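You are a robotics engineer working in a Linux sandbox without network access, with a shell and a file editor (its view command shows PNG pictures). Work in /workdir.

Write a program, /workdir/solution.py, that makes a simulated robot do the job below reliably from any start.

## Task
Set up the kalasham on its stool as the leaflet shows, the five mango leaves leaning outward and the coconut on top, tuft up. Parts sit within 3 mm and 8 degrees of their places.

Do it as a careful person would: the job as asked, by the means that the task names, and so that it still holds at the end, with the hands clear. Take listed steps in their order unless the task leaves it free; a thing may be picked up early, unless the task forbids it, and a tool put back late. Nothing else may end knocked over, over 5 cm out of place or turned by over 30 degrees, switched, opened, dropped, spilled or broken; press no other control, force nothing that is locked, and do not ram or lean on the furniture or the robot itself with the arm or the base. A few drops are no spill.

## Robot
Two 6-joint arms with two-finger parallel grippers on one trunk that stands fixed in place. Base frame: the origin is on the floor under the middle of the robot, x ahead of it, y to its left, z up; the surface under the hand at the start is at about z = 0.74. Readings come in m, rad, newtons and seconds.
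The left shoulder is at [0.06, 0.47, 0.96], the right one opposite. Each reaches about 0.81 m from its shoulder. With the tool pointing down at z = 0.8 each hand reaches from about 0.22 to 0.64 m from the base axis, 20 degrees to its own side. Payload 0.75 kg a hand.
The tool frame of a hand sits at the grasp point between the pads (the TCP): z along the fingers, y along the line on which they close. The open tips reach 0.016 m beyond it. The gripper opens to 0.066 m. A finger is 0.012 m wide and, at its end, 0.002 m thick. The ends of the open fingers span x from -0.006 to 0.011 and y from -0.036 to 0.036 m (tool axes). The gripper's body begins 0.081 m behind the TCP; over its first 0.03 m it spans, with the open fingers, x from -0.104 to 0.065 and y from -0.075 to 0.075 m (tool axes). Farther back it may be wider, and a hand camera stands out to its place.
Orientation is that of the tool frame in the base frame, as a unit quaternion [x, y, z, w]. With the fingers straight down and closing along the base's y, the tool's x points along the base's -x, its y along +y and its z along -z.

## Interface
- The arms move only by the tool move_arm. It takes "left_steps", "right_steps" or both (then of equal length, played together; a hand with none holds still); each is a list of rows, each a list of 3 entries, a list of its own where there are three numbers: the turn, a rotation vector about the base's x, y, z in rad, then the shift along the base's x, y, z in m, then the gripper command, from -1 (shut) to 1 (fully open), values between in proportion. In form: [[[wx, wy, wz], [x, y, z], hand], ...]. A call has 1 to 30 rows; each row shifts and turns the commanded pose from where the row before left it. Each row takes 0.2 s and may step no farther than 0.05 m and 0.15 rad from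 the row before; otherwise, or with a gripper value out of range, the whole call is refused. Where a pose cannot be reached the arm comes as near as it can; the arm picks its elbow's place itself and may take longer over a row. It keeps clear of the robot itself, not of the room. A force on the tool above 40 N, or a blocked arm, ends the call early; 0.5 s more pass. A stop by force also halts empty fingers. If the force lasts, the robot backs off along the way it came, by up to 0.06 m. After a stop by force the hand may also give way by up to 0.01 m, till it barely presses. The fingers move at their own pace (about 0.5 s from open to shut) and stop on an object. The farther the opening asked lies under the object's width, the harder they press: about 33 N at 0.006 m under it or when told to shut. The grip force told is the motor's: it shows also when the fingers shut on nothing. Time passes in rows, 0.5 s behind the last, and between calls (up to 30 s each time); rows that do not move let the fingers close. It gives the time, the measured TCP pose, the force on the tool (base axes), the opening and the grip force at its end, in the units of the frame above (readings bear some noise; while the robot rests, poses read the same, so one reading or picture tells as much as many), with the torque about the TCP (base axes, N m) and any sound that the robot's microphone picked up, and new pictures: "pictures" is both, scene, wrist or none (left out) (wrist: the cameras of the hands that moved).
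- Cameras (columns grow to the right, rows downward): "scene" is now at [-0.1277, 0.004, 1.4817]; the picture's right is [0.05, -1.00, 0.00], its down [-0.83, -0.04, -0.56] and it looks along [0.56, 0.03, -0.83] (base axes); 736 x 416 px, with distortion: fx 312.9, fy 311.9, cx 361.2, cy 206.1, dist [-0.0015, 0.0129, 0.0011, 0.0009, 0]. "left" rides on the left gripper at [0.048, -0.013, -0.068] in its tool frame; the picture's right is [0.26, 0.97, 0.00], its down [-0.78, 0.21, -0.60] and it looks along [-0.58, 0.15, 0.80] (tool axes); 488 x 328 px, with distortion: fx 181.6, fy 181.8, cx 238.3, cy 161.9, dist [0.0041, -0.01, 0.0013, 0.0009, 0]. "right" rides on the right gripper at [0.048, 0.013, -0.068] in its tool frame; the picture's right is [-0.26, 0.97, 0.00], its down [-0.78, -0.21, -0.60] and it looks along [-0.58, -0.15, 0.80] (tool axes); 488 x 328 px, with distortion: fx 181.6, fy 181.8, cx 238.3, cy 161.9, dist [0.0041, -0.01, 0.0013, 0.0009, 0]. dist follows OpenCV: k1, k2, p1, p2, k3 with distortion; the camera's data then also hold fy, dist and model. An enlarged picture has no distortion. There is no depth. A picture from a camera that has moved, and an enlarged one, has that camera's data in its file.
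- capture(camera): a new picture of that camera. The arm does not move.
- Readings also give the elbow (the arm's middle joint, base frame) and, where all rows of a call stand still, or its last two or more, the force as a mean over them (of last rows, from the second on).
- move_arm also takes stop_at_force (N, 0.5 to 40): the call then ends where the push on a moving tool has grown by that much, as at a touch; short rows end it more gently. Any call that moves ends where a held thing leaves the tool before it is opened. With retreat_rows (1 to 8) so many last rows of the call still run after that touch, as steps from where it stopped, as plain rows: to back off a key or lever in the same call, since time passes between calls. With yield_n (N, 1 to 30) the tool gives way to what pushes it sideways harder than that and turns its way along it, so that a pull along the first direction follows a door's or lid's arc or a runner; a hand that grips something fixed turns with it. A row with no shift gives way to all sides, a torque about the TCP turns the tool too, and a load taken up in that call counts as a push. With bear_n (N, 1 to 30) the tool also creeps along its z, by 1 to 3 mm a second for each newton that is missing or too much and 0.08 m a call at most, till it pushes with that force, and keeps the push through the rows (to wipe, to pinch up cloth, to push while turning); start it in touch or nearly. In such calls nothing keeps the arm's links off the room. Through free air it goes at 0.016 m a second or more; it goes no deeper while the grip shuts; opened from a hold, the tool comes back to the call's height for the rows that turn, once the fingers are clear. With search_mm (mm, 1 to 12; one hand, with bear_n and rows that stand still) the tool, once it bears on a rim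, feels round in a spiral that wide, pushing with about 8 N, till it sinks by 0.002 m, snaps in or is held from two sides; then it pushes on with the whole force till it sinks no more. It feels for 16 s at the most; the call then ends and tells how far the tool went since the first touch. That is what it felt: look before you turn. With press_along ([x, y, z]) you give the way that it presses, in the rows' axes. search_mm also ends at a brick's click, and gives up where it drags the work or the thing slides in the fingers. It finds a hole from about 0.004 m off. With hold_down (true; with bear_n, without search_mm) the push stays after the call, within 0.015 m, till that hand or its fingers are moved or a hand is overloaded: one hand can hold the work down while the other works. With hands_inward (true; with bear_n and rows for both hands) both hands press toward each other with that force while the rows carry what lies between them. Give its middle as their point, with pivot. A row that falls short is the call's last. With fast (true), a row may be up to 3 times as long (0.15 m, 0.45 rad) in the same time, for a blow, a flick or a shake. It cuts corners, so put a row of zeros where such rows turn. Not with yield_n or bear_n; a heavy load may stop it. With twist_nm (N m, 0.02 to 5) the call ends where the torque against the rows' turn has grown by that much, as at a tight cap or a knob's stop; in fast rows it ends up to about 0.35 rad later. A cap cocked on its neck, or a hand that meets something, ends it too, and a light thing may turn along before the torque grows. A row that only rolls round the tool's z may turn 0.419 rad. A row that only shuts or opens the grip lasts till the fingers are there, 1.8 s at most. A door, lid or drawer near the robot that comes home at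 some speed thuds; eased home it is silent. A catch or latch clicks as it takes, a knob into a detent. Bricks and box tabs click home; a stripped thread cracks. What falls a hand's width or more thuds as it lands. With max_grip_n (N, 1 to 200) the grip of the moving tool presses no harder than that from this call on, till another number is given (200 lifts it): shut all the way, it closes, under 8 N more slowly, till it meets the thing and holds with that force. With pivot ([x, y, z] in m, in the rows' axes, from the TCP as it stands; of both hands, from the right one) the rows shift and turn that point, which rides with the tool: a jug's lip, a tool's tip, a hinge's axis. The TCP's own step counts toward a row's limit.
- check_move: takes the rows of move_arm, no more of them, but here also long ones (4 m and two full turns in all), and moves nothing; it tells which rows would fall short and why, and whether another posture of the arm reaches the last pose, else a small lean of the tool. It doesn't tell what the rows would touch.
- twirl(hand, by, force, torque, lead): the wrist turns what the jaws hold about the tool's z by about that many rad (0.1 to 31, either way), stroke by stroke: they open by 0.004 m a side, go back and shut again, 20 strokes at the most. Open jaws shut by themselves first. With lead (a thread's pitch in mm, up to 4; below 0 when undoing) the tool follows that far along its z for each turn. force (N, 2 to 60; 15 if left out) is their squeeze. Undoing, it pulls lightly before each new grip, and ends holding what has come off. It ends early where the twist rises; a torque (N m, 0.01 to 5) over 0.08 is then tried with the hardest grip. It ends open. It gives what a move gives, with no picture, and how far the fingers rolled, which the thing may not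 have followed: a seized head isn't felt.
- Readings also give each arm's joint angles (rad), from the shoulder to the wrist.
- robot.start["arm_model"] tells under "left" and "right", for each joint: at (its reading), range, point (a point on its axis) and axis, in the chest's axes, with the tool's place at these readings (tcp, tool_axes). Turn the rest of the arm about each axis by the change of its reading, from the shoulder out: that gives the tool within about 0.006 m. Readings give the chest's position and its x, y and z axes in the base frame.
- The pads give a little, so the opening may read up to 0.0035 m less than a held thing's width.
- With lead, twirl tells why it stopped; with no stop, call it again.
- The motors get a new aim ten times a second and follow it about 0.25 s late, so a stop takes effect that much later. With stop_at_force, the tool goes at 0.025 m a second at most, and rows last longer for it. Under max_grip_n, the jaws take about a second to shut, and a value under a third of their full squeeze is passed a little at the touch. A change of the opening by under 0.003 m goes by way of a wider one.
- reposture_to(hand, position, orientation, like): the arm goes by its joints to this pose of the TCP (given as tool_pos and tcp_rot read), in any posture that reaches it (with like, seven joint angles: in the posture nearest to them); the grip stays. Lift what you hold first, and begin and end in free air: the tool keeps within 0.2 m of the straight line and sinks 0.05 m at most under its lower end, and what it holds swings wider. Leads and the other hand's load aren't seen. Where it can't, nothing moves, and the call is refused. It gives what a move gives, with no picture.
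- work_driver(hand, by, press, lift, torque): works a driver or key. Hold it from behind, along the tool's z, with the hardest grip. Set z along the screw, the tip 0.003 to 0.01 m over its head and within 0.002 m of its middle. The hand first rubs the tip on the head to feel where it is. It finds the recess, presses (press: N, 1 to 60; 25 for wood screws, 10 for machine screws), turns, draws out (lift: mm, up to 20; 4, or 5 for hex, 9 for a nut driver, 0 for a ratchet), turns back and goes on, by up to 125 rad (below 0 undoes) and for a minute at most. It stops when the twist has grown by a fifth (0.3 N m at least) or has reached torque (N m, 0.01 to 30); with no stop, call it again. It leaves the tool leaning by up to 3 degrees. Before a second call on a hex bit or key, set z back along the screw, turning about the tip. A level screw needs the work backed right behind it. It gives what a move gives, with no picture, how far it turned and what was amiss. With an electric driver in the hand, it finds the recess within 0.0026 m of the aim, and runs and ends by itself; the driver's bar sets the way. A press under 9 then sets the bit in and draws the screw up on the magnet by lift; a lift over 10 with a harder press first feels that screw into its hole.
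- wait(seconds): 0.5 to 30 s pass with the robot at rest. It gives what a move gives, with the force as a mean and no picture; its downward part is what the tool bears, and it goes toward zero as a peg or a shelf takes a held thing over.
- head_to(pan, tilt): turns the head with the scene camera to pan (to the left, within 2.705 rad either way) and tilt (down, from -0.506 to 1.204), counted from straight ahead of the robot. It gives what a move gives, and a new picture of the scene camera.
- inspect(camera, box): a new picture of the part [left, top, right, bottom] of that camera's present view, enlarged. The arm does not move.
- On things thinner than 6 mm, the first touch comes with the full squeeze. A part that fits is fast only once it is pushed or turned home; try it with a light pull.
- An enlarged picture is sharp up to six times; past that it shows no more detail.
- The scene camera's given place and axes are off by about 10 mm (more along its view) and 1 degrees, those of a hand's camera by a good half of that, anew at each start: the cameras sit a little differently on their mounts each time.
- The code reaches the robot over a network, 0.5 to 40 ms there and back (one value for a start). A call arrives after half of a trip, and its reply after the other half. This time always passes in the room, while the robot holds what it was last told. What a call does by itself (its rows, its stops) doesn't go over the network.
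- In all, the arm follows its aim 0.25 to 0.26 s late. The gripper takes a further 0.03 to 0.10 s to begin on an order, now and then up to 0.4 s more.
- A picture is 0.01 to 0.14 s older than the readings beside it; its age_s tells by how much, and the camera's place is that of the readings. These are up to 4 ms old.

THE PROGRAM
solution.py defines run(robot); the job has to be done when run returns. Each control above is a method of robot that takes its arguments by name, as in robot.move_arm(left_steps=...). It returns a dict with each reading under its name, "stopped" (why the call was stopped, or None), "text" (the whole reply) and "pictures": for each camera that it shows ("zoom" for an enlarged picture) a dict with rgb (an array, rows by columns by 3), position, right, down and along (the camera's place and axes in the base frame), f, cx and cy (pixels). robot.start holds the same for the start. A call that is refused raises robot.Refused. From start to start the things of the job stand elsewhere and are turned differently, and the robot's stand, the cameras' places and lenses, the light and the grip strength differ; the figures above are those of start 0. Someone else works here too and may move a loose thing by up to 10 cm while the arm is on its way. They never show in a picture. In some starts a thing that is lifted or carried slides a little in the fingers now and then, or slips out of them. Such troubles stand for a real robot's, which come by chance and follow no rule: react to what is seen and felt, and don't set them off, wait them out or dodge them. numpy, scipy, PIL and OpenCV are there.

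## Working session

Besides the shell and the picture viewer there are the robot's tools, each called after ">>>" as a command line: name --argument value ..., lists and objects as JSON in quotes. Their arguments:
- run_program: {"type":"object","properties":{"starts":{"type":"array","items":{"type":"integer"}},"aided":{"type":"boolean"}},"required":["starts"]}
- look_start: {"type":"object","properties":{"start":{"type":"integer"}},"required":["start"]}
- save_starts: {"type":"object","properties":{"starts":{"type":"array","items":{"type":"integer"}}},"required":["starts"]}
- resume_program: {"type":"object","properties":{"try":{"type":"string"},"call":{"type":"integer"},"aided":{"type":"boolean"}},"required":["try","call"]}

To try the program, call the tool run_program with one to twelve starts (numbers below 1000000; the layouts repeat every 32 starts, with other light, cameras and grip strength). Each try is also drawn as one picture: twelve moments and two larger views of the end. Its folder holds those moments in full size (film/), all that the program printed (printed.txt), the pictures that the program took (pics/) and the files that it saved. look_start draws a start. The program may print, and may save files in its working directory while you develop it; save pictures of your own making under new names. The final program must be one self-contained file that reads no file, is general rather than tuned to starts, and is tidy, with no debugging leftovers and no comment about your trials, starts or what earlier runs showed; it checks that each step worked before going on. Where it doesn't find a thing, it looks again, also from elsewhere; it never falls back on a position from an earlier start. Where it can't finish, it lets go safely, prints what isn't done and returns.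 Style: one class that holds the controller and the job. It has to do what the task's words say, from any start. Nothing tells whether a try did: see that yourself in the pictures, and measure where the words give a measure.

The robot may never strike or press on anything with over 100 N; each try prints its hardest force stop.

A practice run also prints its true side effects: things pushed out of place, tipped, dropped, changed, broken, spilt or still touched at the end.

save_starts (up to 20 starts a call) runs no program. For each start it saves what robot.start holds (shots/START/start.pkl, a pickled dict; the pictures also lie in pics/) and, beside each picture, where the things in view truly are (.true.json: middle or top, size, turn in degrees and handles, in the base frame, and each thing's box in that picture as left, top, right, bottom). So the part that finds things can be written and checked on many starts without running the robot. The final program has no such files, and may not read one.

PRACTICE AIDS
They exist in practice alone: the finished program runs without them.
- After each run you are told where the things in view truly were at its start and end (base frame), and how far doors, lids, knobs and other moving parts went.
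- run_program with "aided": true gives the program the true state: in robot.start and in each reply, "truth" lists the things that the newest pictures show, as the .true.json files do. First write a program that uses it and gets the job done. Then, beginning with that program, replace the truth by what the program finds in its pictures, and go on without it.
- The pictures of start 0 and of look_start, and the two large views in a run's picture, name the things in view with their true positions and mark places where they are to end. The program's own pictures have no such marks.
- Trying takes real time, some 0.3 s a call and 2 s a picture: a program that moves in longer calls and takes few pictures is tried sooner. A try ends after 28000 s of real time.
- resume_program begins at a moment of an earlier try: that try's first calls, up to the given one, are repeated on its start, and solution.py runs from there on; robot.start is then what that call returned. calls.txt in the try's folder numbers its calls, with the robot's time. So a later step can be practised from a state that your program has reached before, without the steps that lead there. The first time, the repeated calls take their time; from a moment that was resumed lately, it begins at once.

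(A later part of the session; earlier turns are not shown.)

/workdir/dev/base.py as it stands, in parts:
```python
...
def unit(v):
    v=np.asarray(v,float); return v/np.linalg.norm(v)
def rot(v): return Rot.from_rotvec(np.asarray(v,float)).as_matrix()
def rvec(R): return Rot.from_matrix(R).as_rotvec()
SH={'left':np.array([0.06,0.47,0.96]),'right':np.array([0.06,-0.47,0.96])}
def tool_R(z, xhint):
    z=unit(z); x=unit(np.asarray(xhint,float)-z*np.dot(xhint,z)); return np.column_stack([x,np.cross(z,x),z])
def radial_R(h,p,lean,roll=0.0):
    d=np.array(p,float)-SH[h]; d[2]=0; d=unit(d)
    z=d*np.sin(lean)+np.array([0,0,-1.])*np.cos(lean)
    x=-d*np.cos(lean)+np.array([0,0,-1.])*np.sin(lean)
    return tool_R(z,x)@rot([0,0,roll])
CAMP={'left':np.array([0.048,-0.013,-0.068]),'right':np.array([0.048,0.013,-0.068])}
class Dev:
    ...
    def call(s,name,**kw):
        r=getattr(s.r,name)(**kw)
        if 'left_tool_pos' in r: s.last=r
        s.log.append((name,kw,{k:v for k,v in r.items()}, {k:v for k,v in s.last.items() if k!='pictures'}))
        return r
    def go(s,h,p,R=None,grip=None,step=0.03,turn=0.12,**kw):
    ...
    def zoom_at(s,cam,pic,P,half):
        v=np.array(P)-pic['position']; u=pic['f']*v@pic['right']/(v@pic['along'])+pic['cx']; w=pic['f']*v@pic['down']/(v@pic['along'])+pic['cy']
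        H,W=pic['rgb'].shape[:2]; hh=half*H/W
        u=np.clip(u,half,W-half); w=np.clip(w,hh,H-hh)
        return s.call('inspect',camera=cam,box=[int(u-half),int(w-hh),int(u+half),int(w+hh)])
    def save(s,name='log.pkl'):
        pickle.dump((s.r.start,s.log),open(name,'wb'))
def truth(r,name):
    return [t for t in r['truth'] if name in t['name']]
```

>>> run_program --starts '[0]' --aided true

```text
start 0: the program ran to its end; ended at 20 s after 16 calls; force stops 0; side effects: none; picture: runs/004_start0/film.png
truly, at the start (base frame, m): kalasham stool middle [0.497, -0.019, 0.764], turned -34.0 degrees; brass pot ring middle [0.333, 0.012, 0.759], turned 84.0 degrees; kalasham pot middle [0.525, 0.152, 0.798], turned 9.0 degrees; marigold ring middle [0.447, 0.361, 0.757], turned 4.0 degrees; brass leaf collar middle [0.376, -0.211, 0.765], turned -7.0 degrees; enamel mango leaf middle [0.553, -0.17, 0.797], turned 0.0 degrees; enamel mango leaf middle [0.428, -0.329, 0.751], turned 30.0 degrees; enamel mango leaf middle [0.583, -0.234, 0.751], turned -39.0 degrees; enamel mango leaf middle [0.61, -0.469, 0.741], turned -56.0 degrees; enamel mango leaf middle [0.577, -0.376, 0.746], turned -20.0 degrees; turmeric coconut middle [0.688, 0.288, 0.808], turned -59.0 degrees; red felt board middle [0.5, -0.01, 0.753], turned -90.0 degrees
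truly, at the end (base frame, m): kalasham stool middle [0.497, -0.019, 0.764], turned -34.0 degrees; brass pot ring middle [0.333, 0.012, 0.759], turned 84.0 degrees; kalasham pot middle [0.525, 0.152, 0.798], turned 9.0 degrees; marigold ring middle [0.447, 0.361, 0.757], turned 4.0 degrees; brass leaf collar middle [0.376, -0.211, 0.765], turned -7.0 degrees; enamel mango leaf middle [0.553, -0.17, 0.797], turned 0.0 degrees; enamel mango leaf middle [0.428, -0.329, 0.751], turned 30.0 degrees; enamel mango leaf middle [0.583, -0.234, 0.751], turned -39.0 degrees; enamel mango leaf middle [0.577, -0.376, 0.746], turned -20.0 degrees; turmeric coconut middle [0.688, 0.288, 0.808], turned -59.0 degrees; red felt board middle [0.5, -0.01, 0.753], turned -90.0 degrees
/workdir/runs/004_start0 True
right cmd [ 0.363  -0.2077  0.8457] err mm [-1.0326 -5.0384  1.7926] deg [ 0.2025 -0.0028 -0.8263] F [-7.0, -5.4, 0.7] w 0.0662 t 2.0
clock: 2.0
left_tool_pos: [0.3337, 0.1172, 1.0239]
left_tcp_rot: [0.002, 1.0, 0.01, -0.007]
left_contact_force: [0.1, -0.2, -0.1]
left_torque: [-0.01, 0.1, -0.01]
left_grip_width: 0.0661
left_finger_force: 0.0
left_joint angles: [0.911, 0.321, 0.0, 1.257, 0.0, 1.588, 0.908]
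left_elbow: [0.1523, 0.3518, 1.2248]
right_tool_pos: [0.362, -0.2127, 0.8475]
right_tcp_rot: [-0.32, 0.915, -0.08, -0.233]
right_contact_force: [-7.0, -5.4, 0.7]
right_torque: [0.05, -0.09, -0.09]
right_grip_width: 0.0662
right_finger_force: 0.0
right_joint angles: [0.698, 0.642, 0.0, 1.419, 0.016, 1.578, 0.021]
right_elbow: [0.2316, -0.3264, 1.1637]
right joints allow a turn about the tool's z of: [2.967, -2.967]
chest position: [0.0001, -0.0, 0.96]
chest axes: [[1.0, 0.0, 0.0], [0.0, 1.0, 0.0], [0.0, 0.0, 1.0]]
head pan, tilt: [0.051, 0.979]
4.336447477340698
right cmd [ 0.3491 -0.2231  0.8174] err mm [-1.9754 -2.2083 -2.8591] deg [-0.0234  1.0873  0.0692] F [4.4, 5.0, -3.7] w 0.0662 t 3.5

8.109013795852661
right cmd [ 0.3312 -0.2358  0.8083] err mm [-0.3912 -3.1453 -0.195 ] deg [0.1657 0.5723 0.0684] F [4.0, 3.7, -4.4] w 0.0662 t 4.8

11.618313312530518
right cmd [ 0.355  -0.1903  0.8174] err mm [-5.5737 -1.8132 -0.1591] deg [-0.9209 -0.3503  0.5937] F [-6.2, -4.6, 0.4] w 0.0662 t 7.7

16.390984773635864
right cmd [ 0.4184 -0.3228  0.8219] err mm [-4.9538 -1.1192  0.508 ] deg [ 0.389   0.1464 -0.2599] F [-7.9, -2.6, 1.6] w 0.0662 t 10.1
right cmd [ 0.3808 -0.3372  0.7992] err mm [-1.2247 -2.3399 -2.065 ] deg [ 0.2204  0.7387 -0.1595] F [4.8, 1.6, -3.8] w 0.0662 t 12.0
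right cmd [ 0.4201 -0.3006  0.8034] err mm [-6.0646 -0.9284 -0.3591] deg [-1.1664  0.2677  0.94  ] F [-5.8, -2.9, 1.5] w 0.0662 t 14.9
right cmd [ 0.426  -0.3584  0.8034] err mm [-4.8537  0.3441 -4.3591] deg [ 0.3671  2.0706 -0.1442] F [6.1, 2.5, -3.3] w 0.0662 t 20.4
34.817471504211426
```

```bash
cd /workdir; cat runs/002_start0/printed.txt; ls runs/002_start0 runs/002_start0/pics | tr '\n' ' '
cat > dev/mont.py <<'EOF'
import sys, cv2, numpy as np, glob, os
def mont(files,out,cols=3,w=None):
    ims=[cv2.imread(f) if isinstance(f,str) else f for f in files]
    w=w or ims[0].shape[1]
    ims=[cv2.resize(i,(w,int(i.shape[0]*w/i.shape[1])),interpolation=cv2.INTER_AREA) if i.shape[1]!=w else i.copy() for i in ims]
    H=max(i.shape[0] for i in ims)
    o=[]
    for f,i in zip(files,ims):
        i=np.vstack([i,np.zeros((H-i.shape[0],w,3),np.uint8)])
        if isinstance(f,str): cv2.putText(i,os.path.basename(f)[:-4],(4,14),0,0.45,(0,255,255),1)
        o.append(i)
    while len(o)%cols: o.append(np.zeros_like(o[0]))
    cv2.imwrite(out,np.vstack([np.hstack(o[k:k+cols]) for k in range(0,len(o),cols)]))
if __name__=='__main__':
    mont(sys.argv[3:],'/tmp/v.png',int(sys.argv[1]),int(sys.argv[2]) or None)
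EOF
python3 dev/mont.py 3 0 runs/002_start0/pics/*zoom.png runs/002_start0/pics/003_right.png
```

```text
cat: runs/002_start0/printed.txt: No such file or directory
ls: cannot access 'runs/002_start0': No such file or directory
ls: cannot access 'runs/002_start0/pics': No such file or directory
[ WARN:0@0.021] global loadsave.cpp:275 findDecoder imread_('runs/002_start0/pics/*zoom.png'): can't open/read file: check file path/integrity
[ WARN:0@0.021] global loadsave.cpp:275 findDecoder imread_('runs/002_start0/pics/003_right.png'): can't open/read file: check file path/integrity
Traceback (most recent call last):
  File "/workdir/dev/mont.py", line 15, in <module>
    mont(sys.argv[3:],'/tmp/v.png',int(sys.argv[1]),int(sys.argv[2]) or None)
    ~~~~^^^^^^^^^^^^^^^^^^^^^^^^^^^^^^^^^^^^^^^^^^^^^^^^^^^^^^^^^^^^^^^^^^^^^
  File "/workdir/dev/mont.py", line 4, in mont
    w=w or ims[0].shape[1]
           ^^^^^^^^^^^^
AttributeError: 'NoneType' object has no attribute 'shape'
```

View /tmp/v.png

```text
The path /tmp/v.png does not exist. Please provide a valid path.
```

```bash
cd /workdir; ls runs/004_start0/pics | grep png| tr '\n' ' '; python3 dev/mont.py 3 0 runs/004_start0/pics/*zoom.png runs/004_start0/pics/003_right.png
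```

```text
000_left.png 000_right.png 000_scene.png 001_right.png 002_zoom.png 003_right.png 004_zoom.png 005_right.png 006_zoom.png 007_right.png 009_zoom.png 010_right.png 011_zoom.png 012_right.png 013_zoom.png 014_right.png 016_zoom.png 017_right.png 019_zoom.png 
```

View /tmp/v.png

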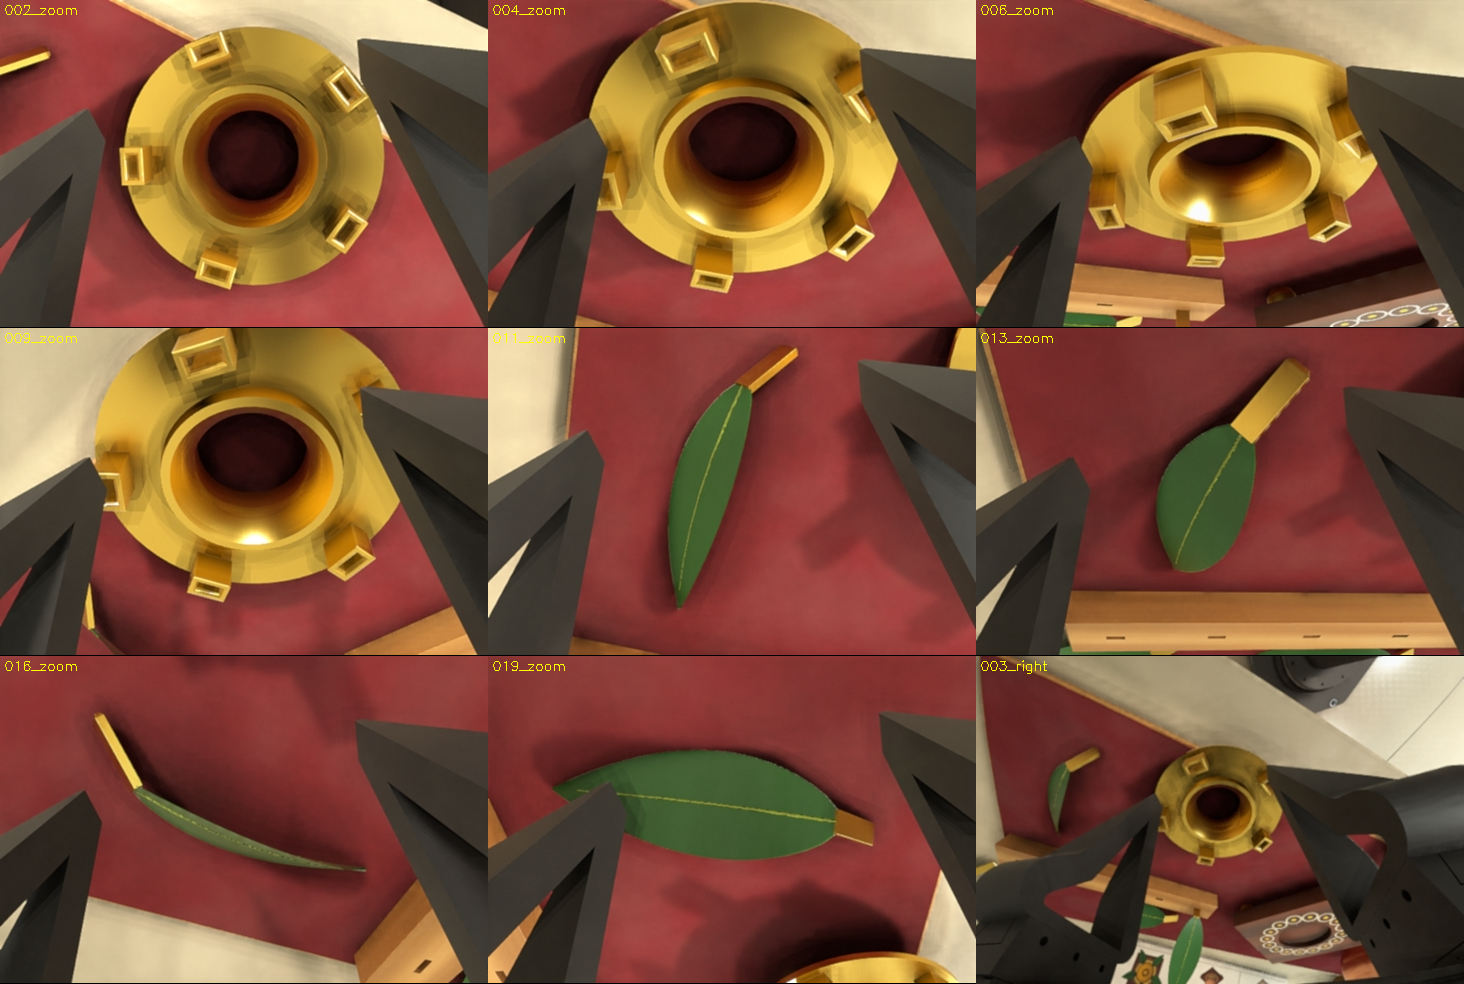

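```bash
cd /workdir && cat > dev/e2.py <<'EOF'
def look(d,h,c,lean,roll,dist,half,az=0.0):
    R=rot([0,0,az])@radial_R(h,c,lean,roll)
    along=R@unit(-CAMP[h])
    p=c-along*dist
    r=d.go(h,p,R,pictures='wrist')
    pic=r['pictures'][h]
    d.zoom_at(h,pic,c,half)
def run(robot):
    d=Dev(robot)
    g=lambda n,i=0: np.array(truth(robot.start,n)[i]['centre'])
    # gripper views
    d.go('left',[0.3,0.35,1.05])
    base=tool_R([0,0,-1],[-1,0,0])
    for R in (tool_R([0.55,0.83,0],[0,0,1]), tool_R([0,1,0],[0.56,0,-0.83]), tool_R([0,1,0],[-0.83,0,-0.56])):
        pass
    h='right'
    for R in (tool_R([0,1,0],[-0.83,0,-0.56]),tool_R([0,1,0],[-0.56,0,0.83])):
        d.go(h,[0.33,-0.1,1.05],rot(rvec(R@d.cmd[h][1].T)*0.5)@d.cmd[h][1])
        for grip in (1,-1):
            r=d.go(h,[0.33,0.0,1.0],R,grip=grip)
            r=d.go(h,[0.33,0.0,1.0],R,grip=grip,pictures='both')
            d.zoom_at('scene',r['pictures']['scene'],np.array([0.33,-0.08,1.0]),100)
    d.go(h,[0.33,-0.2,1.0],radial_R(h,[0.33,-0.2,1.0],0),grip=1)
    st=g('stool')
    look(d,h,st+[0,0,0.015],0.0,0,0.13,120)
    look(d,h,st+[0,0,0.015],0.55,0,0.12,120)
    d.go(h,[0.3,-0.3,0.9],radial_R(h,[0.33,-0.3,1.0],0),grip=1)
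    look(d,h,g('collar')+[0,0,0.01],0.6,0,0.09,90)
    look(d,h,g('mango',0),0.7,0,0.10,110)
    d.go(h,[0.3,-0.3,1.0],radial_R(h,[0.33,-0.3,1.0],0),grip=1)
    h='left'
    look(d,h,g('pot ring'),0.0,0,0.08,90)
    d.go(h,[0.33,0.3,0.95],radial_R(h,[0.33,0.3,1.0],0),grip=1)
    look(d,h,g('marigold'),-0.3,0,0.08,120)
    d.go(h,[0.33,0.3,0.95],radial_R(h,[0.33,0.3,1.0],0),grip=1)
    look(d,h,g('kalasham pot'),0.0,0,0.13,100)
    look(d,h,g('kalasham pot')+[0,0,0.01],0.85,0,0.13,120)
    d.go(h,[0.45,0.33,0.9])
    look(d,h,g('coconut')+[0,0,0.01],0.85,0,0.15,120)
    d.save()
EOF
cat dev/base.py dev/e2.py > solution.py
```

```text
(no output)
```

>>> run_program --starts '[0]' --aided true

```text
start 0: the program ran to its end; ended at 46 s after 39 calls; force stops 0; side effects: none; picture: runs/005_start0/film.png
truly, at the start (base frame, m): kalasham stool middle [0.497, -0.019, 0.764], turned -34.0 degrees; brass pot ring middle [0.333, 0.012, 0.759], turned 84.0 degrees; kalasham pot middle [0.525, 0.152, 0.798], turned 9.0 degrees; marigold ring middle [0.447, 0.361, 0.757], turned 4.0 degrees; brass leaf collar middle [0.376, -0.211, 0.765], turned -7.0 degrees; enamel mango leaf middle [0.553, -0.17, 0.797], turned 0.0 degrees; enamel mango leaf middle [0.428, -0.329, 0.751], turned 30.0 degrees; enamel mango leaf middle [0.583, -0.234, 0.751], turned -39.0 degrees; enamel mango leaf middle [0.61, -0.469, 0.741], turned -56.0 degrees; enamel mango leaf middle [0.577, -0.376, 0.746], turned -20.0 degrees; turmeric coconut middle [0.688, 0.288, 0.808], turned -59.0 degrees; red felt board middle [0.5, -0.01, 0.753], turned -90.0 degrees
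truly, at the end (base frame, m): kalasham stool middle [0.497, -0.019, 0.764], turned -34.0 degrees; brass pot ring middle [0.333, 0.012, 0.759], turned 84.0 degrees; kalasham pot middle [0.525, 0.152, 0.798], turned 9.0 degrees; marigold ring middle [0.447, 0.361, 0.757], turned 4.0 degrees; brass leaf collar middle [0.376, -0.211, 0.765], turned -7.0 degrees; enamel mango leaf middle [0.553, -0.17, 0.797], turned 0.0 degrees; enamel mango leaf middle [0.428, -0.329, 0.751], turned 30.0 degrees; enamel mango leaf middle [0.583, -0.234, 0.751], turned -39.0 degrees; enamel mango leaf middle [0.577, -0.376, 0.746], turned -20.0 degrees; turmeric coconut middle [0.688, 0.288, 0.808], turned -59.0 degrees; red felt board middle [0.5, -0.01, 0.753], turned -90.0 degrees; kalasham leaflet middle [0.811, -0.06, 0.873], turned -97.0 degrees
2.2, -3.0, -0.1] w 0.0 t 8.9
right cmd [ 0.33 -0.1   1.05] err mm [ 1.   3.5 -6.1] deg [-0.8112  0.6141 -0.8173] F [5.3, 4.4, -3.4] w 0.0 t 10.9
right cmd [0.33 0.   1.  ] err mm [-0.6 -3.6 -3.4] deg [-1.9535  0.3289 -1.2568] F [-3.6, -6.0, 0.9] w 0.0659 t 12.8
right cmd [0.33 0.   1.  ] err mm [-0.3 -3.6 -3.1] deg [-1.958   0.5101 -1.4379] F [-3.7, -5.2, 1.7] w 0.0659 t 13.5
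right cmd [0.33 0.   1.  ] err mm [ 0.5 -2.5 -4.3] deg [-2.0281  0.8339 -1.3989] F [-0.9, -2.1, -0.1] w 0.0 t 14.7
right cmd [0.33 0.   1.  ] err mm [ 0.5 -2.5 -4.2] deg [-2.0281  0.8339 -1.3989] F [-1.0, -1.5, -0.2] w 0.0 t 15.4
right cmd [ 0.33 -0.2   1.  ] err mm [ 2.5 -0.3 -1.1] deg [ 0.2224  0.9605 -0.6948] F [6.7, 4.4, 1.0] w 0.0662 t 19.8
right cmd [ 0.431  -0.0582  0.8839] err mm [-0.3492 -5.4647 -4.7337] deg [-0.1465  0.9337 -0.1081] F [-8.0, -9.7, -1.4] w 0.0662 t 21.7
right cmd [ 0.4079 -0.0843  0.8258] err mm [  0.0919  -3.3647 -11.1394] deg [-0.5909  1.1673 -0.041 ] F [6.2, 5.8, -3.5] w 0.0662 t 23.2
right cmd [ 0.3 -0.3  0.9] err mm [-1.1  4.1  1.1] deg [ 0.6923  0.0805 -0.0374] F [4.7, 4.5, -0.1] w 0.0662 t 25.6
right cmd [ 0.3027 -0.2531  0.806 ] err mm [ 2.0617 -0.4104  4.8971] deg [ 0.555  -0.0233  0.0891] F [2.1, 0.5, 3.2] w 0.0662 t 27.4
right cmd [ 0.4633 -0.2065  0.822 ] err mm [-7.5284 -0.2971  0.3693] deg [0.386  0.4013 0.8836] F [-5.0, -2.6, 1.8] w 0.0662 t 29.2
right cmd [ 0.3 -0.3  1. ] err mm [ 152.7   91.4 -180.5] deg [ 21.089  -32.2109  -0.0848] F [1.5, 2.3, -3.9] w 0.0662 t 30.1
left cmd [0.2991 0.0448 0.8236] err mm [-2.2573  6.8668  1.4254] deg [-0.2447  1.1936  0.6364] F [-3.9, 7.9, 0.0] w 0.0661 t 33.2
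left cmd [0.33 0.3  0.95] err mm [-0.2 -3.2  1.6] deg [-0.8639  0.7264  0.1475] F [5.7, -4.1, 0.2] w 0.0661 t 35.8
left cmd [0.4201 0.3557 0.8322] err mm [-5.8062 -0.5493  3.8391] deg [-1.4114  0.4282 -0.0941] F [-6.9, 2.1, 0.7] w 0.0661 t 37.6
left cmd [0.33 0.3  0.95] err mm [ 0.1 -0.1  3.2] deg [-1.0526  0.9003  0.2577] F [6.2, -2.9, 0.5] w 0.0661 t 39.3
left cmd [0.4525 0.1773 0.9029] err mm [-3.3349  6.7465  1.8663] deg [-0.7484  1.0711  0.288 ] F [-9.0, 6.2, -1.3] w 0.0661 t 41.0
left cmd [0.4083 0.2075 0.8216] err mm [0.2492 0.5619 8.4935] deg [-0.8928  0.4176 -0.7134] F [2.0, 0.0, 2.8] w 0.0661 t 43.3
left cmd [0.45 0.33 0.9 ] err mm [-6.1  0.  -2.6] deg [-0.6594  1.8435 -0.5272] F [-1.0, -0.7, -4.2] w 0.0661 t 45.0
left cmd [0.54   0.3068 0.8337] err mm [-6.4118  4.8113  1.9002] deg [-0.237   0.8912 -1.1673] F [-5.0, 3.1, 2.5] w 0.0661 t 46.4
```

```bash
cd /workdir; R=$(ls -d runs/* | tail -1); ls $R/pics | grep zoom.png| tr '\n' ' '; python3 dev/mont.py 2 0 $(ls $R/pics/*zoom.png | head -4); cp /tmp/v.png /tmp/v1.png;  python3 dev/mont.py 3 0 $(ls $R/pics/*zoom.png | tail -n +5)
```

```text
006_zoom.png 009_zoom.png 013_zoom.png 016_zoom.png 020_zoom.png 022_zoom.png 026_zoom.png 028_zoom.png 032_zoom.png 035_zoom.png 039_zoom.png 041_zoom.png 045_zoom.png 
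```

View /tmp/v1.png

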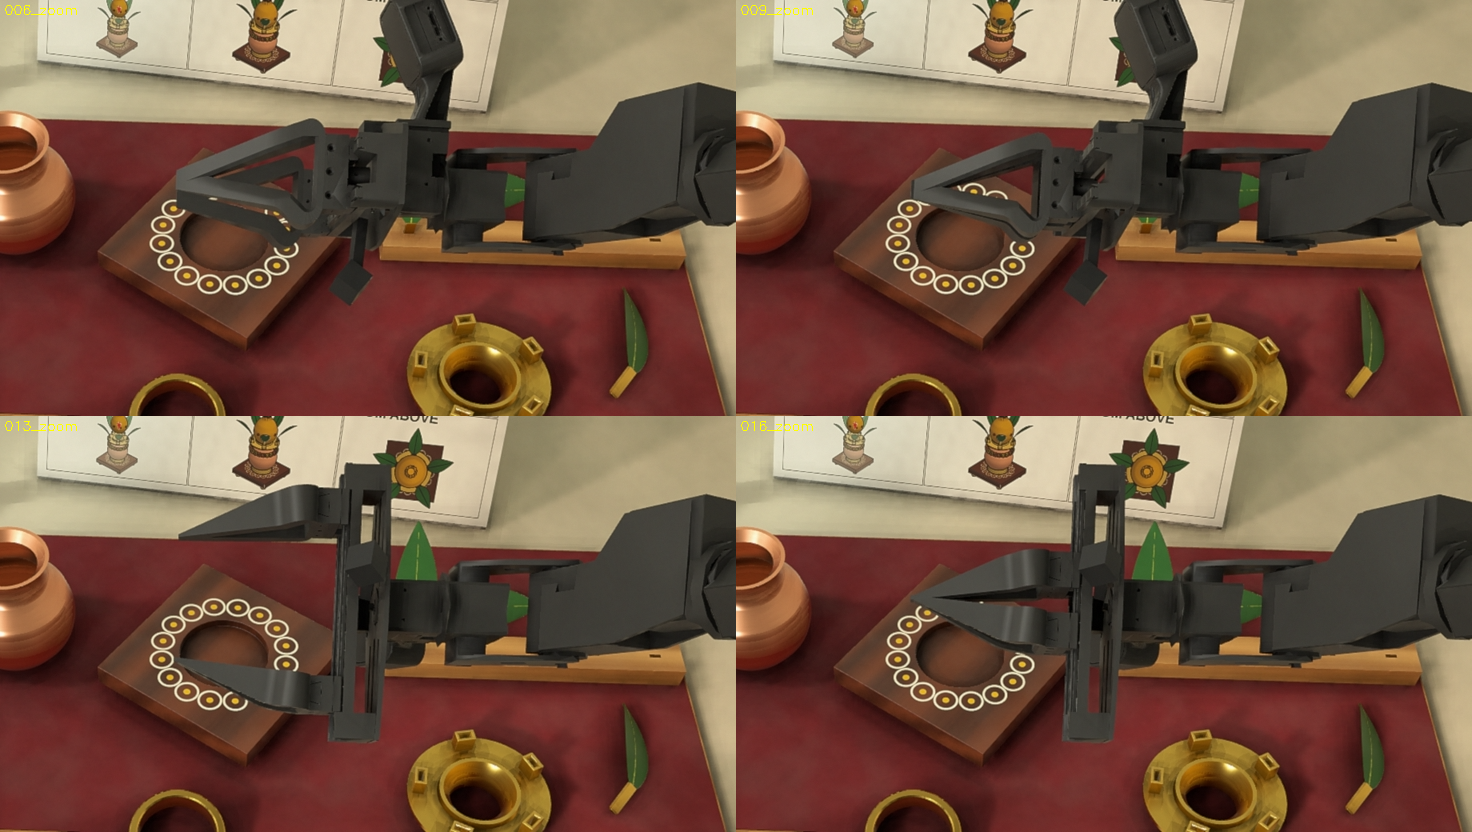

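View /tmp/v.png

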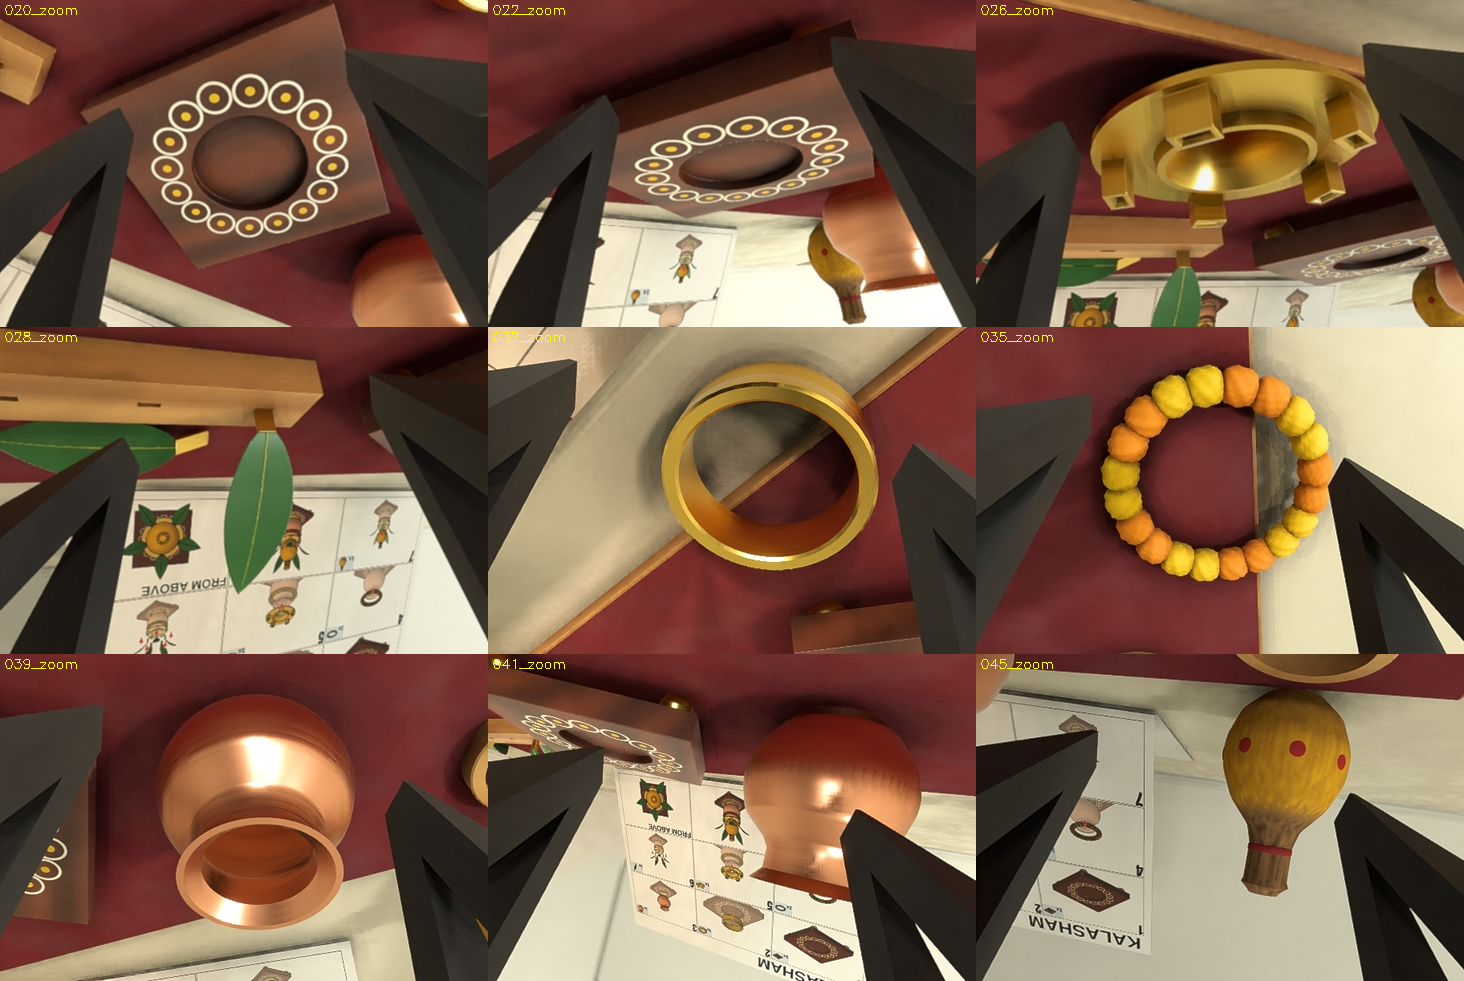

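```bash
cd /workdir; grep -n -A1 STOP runs/005_start0/printed.txt; python3 - <<'EOF'
import pickle
s,log=pickle.load(open('runs/005_start0/log.pkl','rb'))
for i,(n,kw,r,last) in enumerate(log):
    if n=='move_arm' and i in (22,23,24,25): print(i,len(kw.get('right_steps',[])),r['stopped'],r['text'][:1500],'\n---')
EOF
cat runs/005_start0/calls.txt | sed -n 20,28p
```

```text
23 6 None clock: 29.2
left_tool_pos: [0.3006, 0.3484, 1.0533]
left_tcp_rot: [0.001, 1.0, 0.005, -0.007]
left_contact_force: [1.9, -1.6, 0.5]
left_torque: [-0.05, -0.02, 0.08]
left_grip_width: 0.0661
left_finger_force: 0.1
left_joint angles: [0.469, -0.283, 0.0, 1.894, -0.002, 1.55, 0.466]
left_elbow: [0.0356, 0.4823, 1.264]
right_tool_pos: [0.4558, -0.2068, 0.8224]
right_tcp_rot: [-0.259, 0.903, 0.099, 0.327]
right_contact_force: [-5.0, -2.6, 1.8]
right_torque: [0.04, -0.07, -0.06]
right_grip_width: 0.0662
right_finger_force: 0.0
right_joint angles: [0.593, 0.384, 0.0, 2.117, 0.248, -0.058, -0.216]
right_elbow: [0.1971, -0.3768, 1.2185]
right joints allow a turn about the tool's z of: [3.491, -3.142]
chest position: [0.0001, -0.0, 0.96]
chest axes: [[1.0, 0.0, 0.0], [0.0, 1.0, 0.0], [0.0, 0.0, 1.0]]
head pan, tilt: [0.051, 0.979] 
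---
25 9 None clock: 30.1
left_tool_pos: [0.3006, 0.3484, 1.0533]
left_tcp_rot: [0.001, 1.0, 0.005, -0.007]
left_contact_force: [1.9, -2.3, -0.9]
left_torque: [-0.04, -0.01, 0.04]
left_grip_width: 0.0661
left_finger_force: 0.0
left_joint angles: [0.469, -0.283, 0.0, 1.894, -0.002, 1.55, 0.466]
left_elbow: [0.0356, 0.4823, 1.264]
right_tool_pos: [0.4527, -0.2086, 0.8195]
right_tcp_rot: [-0.261, 0.907, 0.097, 0.315]
right_contact_force: [1.5, 2.3, -3.9]
right_torque: [0.05, -0.07, -0.1]
right_grip_width: 0.0662
right_finger_force: 0.1
right_joint angles: [0.59, 0.384, 0.0, 2.114, 0.3, -0.028, -0.272]
right_elbow: [0.1973, -0.3777, 1.2141]
right hand out of reach, approached as far as the arm can: row 1 (row 1: the arm can't take that pose from this posture; short by 0.023 m and 0.07 rad)
right joints allow a turn about the tool's z of: [4.363, -3.316]
chest position: [0.0001, -0.0, 0.96]
chest axes: [[1.0, 0.0, 0.0], [0.0, 1.0, 0.0], [0.0, 0.0, 1.0]]
head pan, tilt: [0.051, 0.979] 
---
20 23.2 s inspect
21 25.6 s move_arm
22 27.4 s move_arm
23 27.4 s inspect
24 29.2 s move_arm
25 29.3 s inspect
26 30.1 s move_arm
27 33.2 s move_arm
28 33.2 s inspect
```

```bash
cd /workdir
cat >> dev/base.py <<'EOF'

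SIDE={'left':-1.0,'right':1.0}
UPPER,BEND,FORE,HAND=np.hypot(0.3,0.06),np.arctan2(0.06,0.3),0.3,0.1997
def Rx(a): c,s=np.cos(a),np.sin(a); return np.array([[1,0,0],[0,c,-s],[0,s,c]])
def Ry(a): c,s=np.cos(a),np.sin(a); return np.array([[c,0,s],[0,1,0],[-s,0,c]])
def Rz(a): c,s=np.cos(a),np.sin(a); return np.array([[c,-s,0],[s,c,0],[0,0,1]])
FLANGE=np.array([[0,0,1.],[0,1,0],[-1,0,0]])
def chain(h,q):
    "q: physical angles (waist about +z, shoulder, elbow, roll about +x, pitch, roll about +x)"
    R1=Rz(q[0]); R2=R1@Ry(q[1]); e=SH[h]+R2@[0.06,0,0.3]
    R3=R2@Ry(q[2]-np.pi/2); w=e+R3[:,0]*FORE
    R4=R3@Rx(q[3]); R5=R4@Ry(q[4]); R6=R5@Rx(q[5])
    p=w+R6[:,0]*HAND
    axes=np.array([R1[:,2],R1[:,1],R1[:,1],R3[:,0],R4[:,1],R5[:,0]])
    pts=np.array([SH[h],SH[h],e,w,w,w])
    return p,R6@FLANGE,axes,pts
def fk(h,q): return chain(h,q)[:2]
def phys(h,j):
    s=SIDE[h]; return np.array([s*j[0],j[1],j[3],s*j[4],j[5],s*j[6]])
LO=np.array([-3.0,-1.78,0.36,-3.0,-1.8,-3.0]); HI=np.array([3.0,1.2,3.05,3.0,2.17,3.0])
def ik(h,p,R,flip=False):
    w=p-R[:,2]*HAND-SH[h]; q1=np.arctan2(w[1],w[0]); r=np.hypot(w[0],w[1]); D=np.hypot(r,w[2])
    c=(D*D-UPPER**2-FORE**2)/(2*UPPER*FORE)
    if abs(c)>1: return None
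    b=np.arccos(c); q3=b+BEND
    q2=np.arctan2(r,w[2])-np.arctan2(FORE*np.sin(b),UPPER+FORE*np.cos(b))-BEND
    M=(Rz(q1)@Ry(q2+q3-np.pi/2)).T@R@FLANGE.T
    s=-1 if flip else 1
    q5=s*np.arccos(np.clip(M[0,0],-1,1)); q4=np.arctan2(s*M[1,0],-s*M[2,0]); q6=np.arctan2(s*M[0,1],s*M[0,2])
    return np.array([q1,q2,q3,q4,q5,q6])
def jrows(h,qs,p0,R0,grip,step=0.03,turn=0.12):
    rows=[]; 
    for qa,qb in zip(qs[:-1],qs[1:]):
        n=1
        while True:
            P=[fk(h,qa+(qb-qa)*k/n) for k in range(n+1)]
            if np.abs(qb-qa).max()/n<0.15 and all(np.linalg.norm(a[0]-b[0])<step and np.linalg.norm(rvec(b[1]@a[1].T))<turn for a,b in zip(P[:-1],P[1:])): break
            n+=1
        for p,R in P[1:]:
            rows.append([list(map(float,rvec(R@R0.T))),list(map(float,p-p0)),float(grip)]); p0,R0=p,R
    return rows
def goq(s,h,qs,**kw):
    p0,R0=s.cmd[h]; qs=[ik(h,p0,R0)]+list(qs)
    rows=jrows(h,qs,p0,R0,s.grip[h])
    for i in range(0,len(rows),30):
        r=s.call('move_arm',**{h+'_steps':rows[i:i+30]},**(kw if i+30>=len(rows) else {}))
        if r['stopped'] or 'reach' in r['text']: print('SHORT',r['stopped'],[l for l in r['text'].split('\n') if 'reach' in l])
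    s.cmd[h]=fk(h,qs[-1]); s.log[-1][1]['_q']=(h,qs[-1])
    return r
Dev.goq=goq
EOF
python3 - <<'EOF'
import sys; sys.path.insert(0,'dev')
from base import *
s,log=pickle.load(open('runs/005_start0/log.pkl','rb'))
for n,kw,r,last in log[::4]:
    for h in SH:
        q=phys(h,last[h+'_joint angles']); p,R=fk(h,q)
        pm=np.array(last[h+'_tool_pos']); Rm=Rot.from_quat(last[h+'_tcp_rot']).as_matrix()
        print(h,(p-pm)*1000,np.degrees(rvec(R@Rm.T)),ik(h,pm,Rm)-q)
EOF
```

```text
left [0.2751 0.0094 0.4071] [-0.007   0.0592 -0.0029] [-0.0009 -0.0013  0.0026  0.0006 -0.0021 -0.001 ]
right [0.1102 0.624  0.4777] [ 0.0062 -0.0085  0.1146] [-0.0014 -0.001   0.0028 -0.     -0.0016  0.0006]
left [ 0.3418 -0.3641  0.2918] [ 0.0697  0.0986 -0.1179] [ 0.0009 -0.0029  0.0036 -0.0003 -0.0028 -0.0012]
right [-0.0032  0.5101 -0.0021] [ 0.0176 -0.0148  0.1445] [-0.     -0.0018  0.003   0.0028 -0.001  -0.0019]
left [0.4324 0.1011 0.7379] [ 0.0434 -0.067   0.0535] [-0.0002 -0.0006  0.003  -0.0012 -0.0017  0.0008]
right [0.7357 0.1104 0.051 ] [ 0.0493 -0.0387  0.0305] [ 0.0011 -0.0023  0.0028  0.0009 -0.0016 -0.0001]
left [ 0.3566 -0.0075  0.3449] [0.0955 0.0351 0.0534] [ 0.0003 -0.0019  0.0028 -0.0012 -0.0023  0.0013]
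right [0.319  0.0594 0.6118] [ 0.1813 -0.1056  0.0322] [ 0.0007 -0.0008  0.0013 -0.0007 -0.003   0.0018]
left [ 0.1133 -0.2309  0.3932] [-0.0191  0.0353  0.0542] [ 0.0001 -0.0009  0.0021  0.0006 -0.0016  0.0011]
right [0.229  0.3518 0.0541] [0.0853 0.0478 0.1078] [ 0.0005 -0.0015  0.0029 -0.0016 -0.0009  0.0026]
left [0.4573 0.0512 0.3932] [-0.0216  0.0369 -0.0603] [-0.0014 -0.0015  0.0027  0.0006 -0.0016 -0.0024]
right [0.4559 0.3396 0.2458] [-0.0358 -0.0064  0.0702] [-0.0004 -0.0014  0.0026  0.0007 -0.0015  0.0004]
left [ 0.1801  0.0423 -0.199 ] [ 0.0301  0.1392 -0.0603] [-0.0009 -0.0021  0.0012  0.0006 -0.0015 -0.002 ]
right [ 0.0821  0.1621 -0.3799] [-0.0235  0.0326 -0.1391] [-0.0012 -0.0014  0.001  -3.1823  0.1159  3.1795]
left [0.1481 0.1674 0.2892] [ 0.1671  0.0703 -0.0961] [ 0.0005 -0.0014  0.0026 -0.002  -0.0039 -0.0004]
right [-0.3217  0.1197 -0.46  ] [-0.1183  0.0476  0.124 ] [-0.0006 -0.0008  0.0003 -3.1591  0.0492  3.1611]
left [-0.1638 -0.1058 -0.8004] [ 0.0402  0.1023 -0.0277] [ 0.0002 -0.0019  0.0004  0.0005 -0.0004 -0.0004]
right [ 0.5978 -0.095   0.3897] [-0.0263 -0.0398  0.0164] [ 0.0009  0.0001  0.0017 -3.1551  0.0494  3.1566]
left [ 0.7754 -0.1402  0.3643] [-0.0727 -0.0854 -0.0619] [-0.0011 -0.0014  0.0023 -3.1413  0.6498  3.1403]
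right [ 0.0034 -0.2129 -0.0143] [-0.0664  0.0719  0.0835] [ 0.0009  0.0002  0.0006 -3.1296  0.0508  3.1316]
```

```bash
cd /workdir && cat >> dev/base.py <<'EOF'
GP=np.array([[0,.04,.016],[0,-.04,.016],[.035,.06,-.06],[-.035,.06,-.06],[.035,-.06,-.06],[-.035,-.06,-.06],[.07,0,-.06],[-.105,0,-.1],[-.105,0,-.15],[.03,.075,-.1],[-.03,.075,-.1],[.03,-.075,-.1],[-.03,-.075,-.1],[.04,0,-.2],[-.04,0,-.2]])
def safe(h,q,zmin=0.86):
    if (q<LO).any() or (q>HI).any() or q[4]<0.25: return False
    p,R=fk(h,q); P=p+GP@R.T
    return P[:,2].min()>zmin and P[:,0].max()<0.64 and not ((P[:,0]<0.22)&(P[:,2]<0.95)).any() and P[:,0].min()>0.1
def safepath(h,a,b,zmin=0.86): return all(safe(h,a+(b-a)*t,zmin) for t in np.linspace(0,1,25))
def park(h): return np.array([SIDE[h]*0.15,-0.3,1.6,0,1.6,0])
EOF
cat > dev/e3.py <<'EOF'
def run(robot):
    d=Dev(robot); rng=np.random.default_rng(int(robot.start['right_tool_pos'][0]*1e4))
    c=np.array(truth(robot.start,'stool')[0]['centre'])+[0,0,0.015]
    for h in SH: d.goq(h,[park(h)])
    d.call('inspect',camera='scene',box=[0,0,736,416])
    for h in ('right','left'):
        q0=park(h); n=0
        for it in range(200000):
            R=Rot.random(random_state=rng).as_matrix(); along=R@unit(-CAMP[h])
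            if along[2]>-0.55: continue
            p=c-along*rng.uniform(0.1,0.22)
            q=ik(h,p,R)
            if q is None or not safe(h,q) or np.abs(q-q0).max()>(2.2 if n else 3) or not safepath(h,q0,q): continue
            d.goq(h,[q]); q0=q
            d.call('inspect',camera=h,box=[244-105,164-70,244+105,164+70])
            n+=1
            if n==6 and h=='right':
                for j in range(6):
                    for k in (0.015,0.03,0.06,0.045,0.03,0.015,0.0,-0.03,0):
                        qq=q.copy(); qq[j]+=k*(1 if j<3 else 2)
                        d.goq(h,[qq]); d.call('inspect',camera=h,box=[244-105,164-70,244+105,164+70])
            if n==30: break
        up=q0.copy(); up[1]-=0.3
        d.goq(h,[up,park(h)])
    d.save()
EOF
cat dev/base.py dev/e3.py > solution.py
```

```text
(no output)
```

>>> run_program --starts '[25,0,22]' --aided true

```text
start 25: the program ran to its end; ended at 236 s after 233 calls; force stops 0; side effects: none; picture: runs/006_start25/film.png
truly, at the start (base frame, m): kalasham stool middle [0.345, -0.005, 0.764], turned 85.0 degrees; brass pot ring middle [0.304, 0.155, 0.76], turned -122.0 degrees; kalasham pot middle [0.513, 0.106, 0.798], turned -1.0 degrees; marigold ring middle [0.318, 0.316, 0.757], turned 30.0 degrees; brass leaf collar middle [0.28, -0.165, 0.763], turned -97.0 degrees; enamel mango leaf middle [0.412, -0.163, 0.762], turned -129.0 degrees; enamel mango leaf middle [0.368, -0.368, 0.746], turned -70.0 degrees; enamel mango leaf middle [0.52, -0.025, 0.751], turned 170.0 degrees; enamel mango leaf middle [0.557, -0.303, 0.75], turned 6.0 degrees; enamel mango leaf middle [0.486, -0.398, 0.747], turned 82.0 degrees; turmeric coconut middle [0.735, 0.322, 0.774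], turned 40.0 degrees; red felt board middle [0.45, -0.01, 0.753], turned -90.0 degrees
truly, at the end (base frame, m): kalasham stool middle [0.345, -0.005, 0.764], turned 85.0 degrees; brass pot ring middle [0.304, 0.155, 0.76], turned -122.0 degrees; kalasham pot middle [0.513, 0.106, 0.798], turned -1.0 degrees; marigold ring middle [0.318, 0.316, 0.757], turned 30.0 degrees; brass leaf collar middle [0.28, -0.165, 0.763], turned -97.0 degrees; enamel mango leaf middle [0.412, -0.163, 0.762], turned -129.0 degrees; enamel mango leaf middle [0.368, -0.368, 0.746], turned -70.0 degrees; enamel mango leaf middle [0.52, -0.025, 0.751], turned 170.0 degrees; enamel mango leaf middle [0.557, -0.303, 0.75], turned 6.0 degrees; enamel mango leaf middle [0.486, -0.398, 0.747], turned 82.0 degrees; turmeric coconut middle [0.735, 0.322, 0.774], turned 40.0 degrees

start 0: the program ran to its end; ended at 244 s after 233 calls; force stops 0; side effects: none; picture: runs/006_start0/film.png
truly, at the start (base frame, m): kalasham stool middle [0.497, -0.019, 0.764], turned -34.0 degrees; brass pot ring middle [0.333, 0.012, 0.759], turned 84.0 degrees; kalasham pot middle [0.525, 0.152, 0.798], turned 9.0 degrees; marigold ring middle [0.447, 0.361, 0.757], turned 4.0 degrees; brass leaf collar middle [0.376, -0.211, 0.765], turned -7.0 degrees; enamel mango leaf middle [0.553, -0.17, 0.797], turned 0.0 degrees; enamel mango leaf middle [0.428, -0.329, 0.751], turned 30.0 degrees; enamel mango leaf middle [0.583, -0.234, 0.751], turned -39.0 degrees; enamel mango leaf middle [0.61, -0.469, 0.741], turned -56.0 degrees; enamel mango leaf middle [0.577, -0.376, 0.746], turned -20.0 degrees; turmeric coconut middle [0.688, 0.288, 0.808], turned -59.0 degrees;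 red felt board middle [0.5, -0.01, 0.753], turned -90.0 degrees
truly, at the end (base frame, m): kalasham stool middle [0.497, -0.019, 0.764], turned -34.0 degrees; brass pot ring middle [0.333, 0.012, 0.759], turned 84.0 degrees; kalasham pot middle [0.525, 0.152, 0.798], turned 9.0 degrees; marigold ring middle [0.447, 0.361, 0.757], turned 4.0 degrees; brass leaf collar middle [0.376, -0.211, 0.765], turned -7.0 degrees; enamel mango leaf middle [0.553, -0.17, 0.797], turned 0.0 degrees; enamel mango leaf middle [0.428, -0.329, 0.751], turned 30.0 degrees; enamel mango leaf middle [0.583, -0.234, 0.751], turned -39.0 degrees; enamel mango leaf middle [0.61, -0.469, 0.741], turned -56.0 degrees; enamel mango leaf middle [0.577, -0.376, 0.746], turned -20.0 degrees; turmeric coconut middle [0.688, 0.288, 0.808], turned -59.0 degrees

start 22: the program ran to its end; ended at 249 s after 234 calls; force stops 0; side effects: none; picture: runs/006_start22/film.png
truly, at the start (base frame, m): kalasham stool middle [0.38, -0.092, 0.764], turned 114.0 degrees; brass pot ring middle [0.618, -0.077, 0.76], turned 46.0 degrees; kalasham pot middle [0.605, 0.083, 0.798], turned 98.0 degrees; marigold ring middle [0.38, 0.283, 0.757], turned -113.0 degrees; brass leaf collar middle [0.389, -0.359, 0.765], turned 167.0 degrees; enamel mango leaf middle [0.545, -0.223, 0.751], turned 147.0 degrees; enamel mango leaf middle [0.588, -0.199, 0.751], turned -27.0 degrees; enamel mango leaf middle [0.575, -0.459, 0.746], turned 49.0 degrees; enamel mango leaf middle [0.436, -0.478, 0.751], turned -139.0 degrees; enamel mango leaf middle [0.545, -0.303, 0.762], turned 166.0 degrees; turmeric coconut middle [0.579, 0.281, 0.817], turned 14.0 degrees; red felt board middle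 [0.496, -0.092, 0.753], turned -91.0 degrees
truly, at the end (base frame, m): kalasham stool middle [0.38, -0.092, 0.764], turned 114.0 degrees; brass pot ring middle [0.618, -0.077, 0.76], turned 46.0 degrees; kalasham pot middle [0.605, 0.083, 0.798], turned 98.0 degrees; marigold ring middle [0.38, 0.283, 0.757], turned -113.0 degrees; brass leaf collar middle [0.389, -0.359, 0.765], turned 167.0 degrees; enamel mango leaf middle [0.545, -0.223, 0.751], turned 147.0 degrees; enamel mango leaf middle [0.588, -0.199, 0.751], turned -27.0 degrees; enamel mango leaf middle [0.575, -0.459, 0.746], turned 49.0 degrees; enamel mango leaf middle [0.436, -0.478, 0.751], turned -139.0 degrees; enamel mango leaf middle [0.545, -0.303, 0.762], turned 166.0 degrees; turmeric coconut middle [0.579, 0.281, 0.817], turned 14.0 degrees
```

```bash
cd /workdir; ls runs; R=$(ls -d runs/*start25 | tail -1); python3 dev/mont.py 5 290 $(ls $R/pics/*zoom.png | awk 'NR%6==0')
```

```text
001_start0
004_start0
005_start0
006_start0
006_start22
006_start25
```

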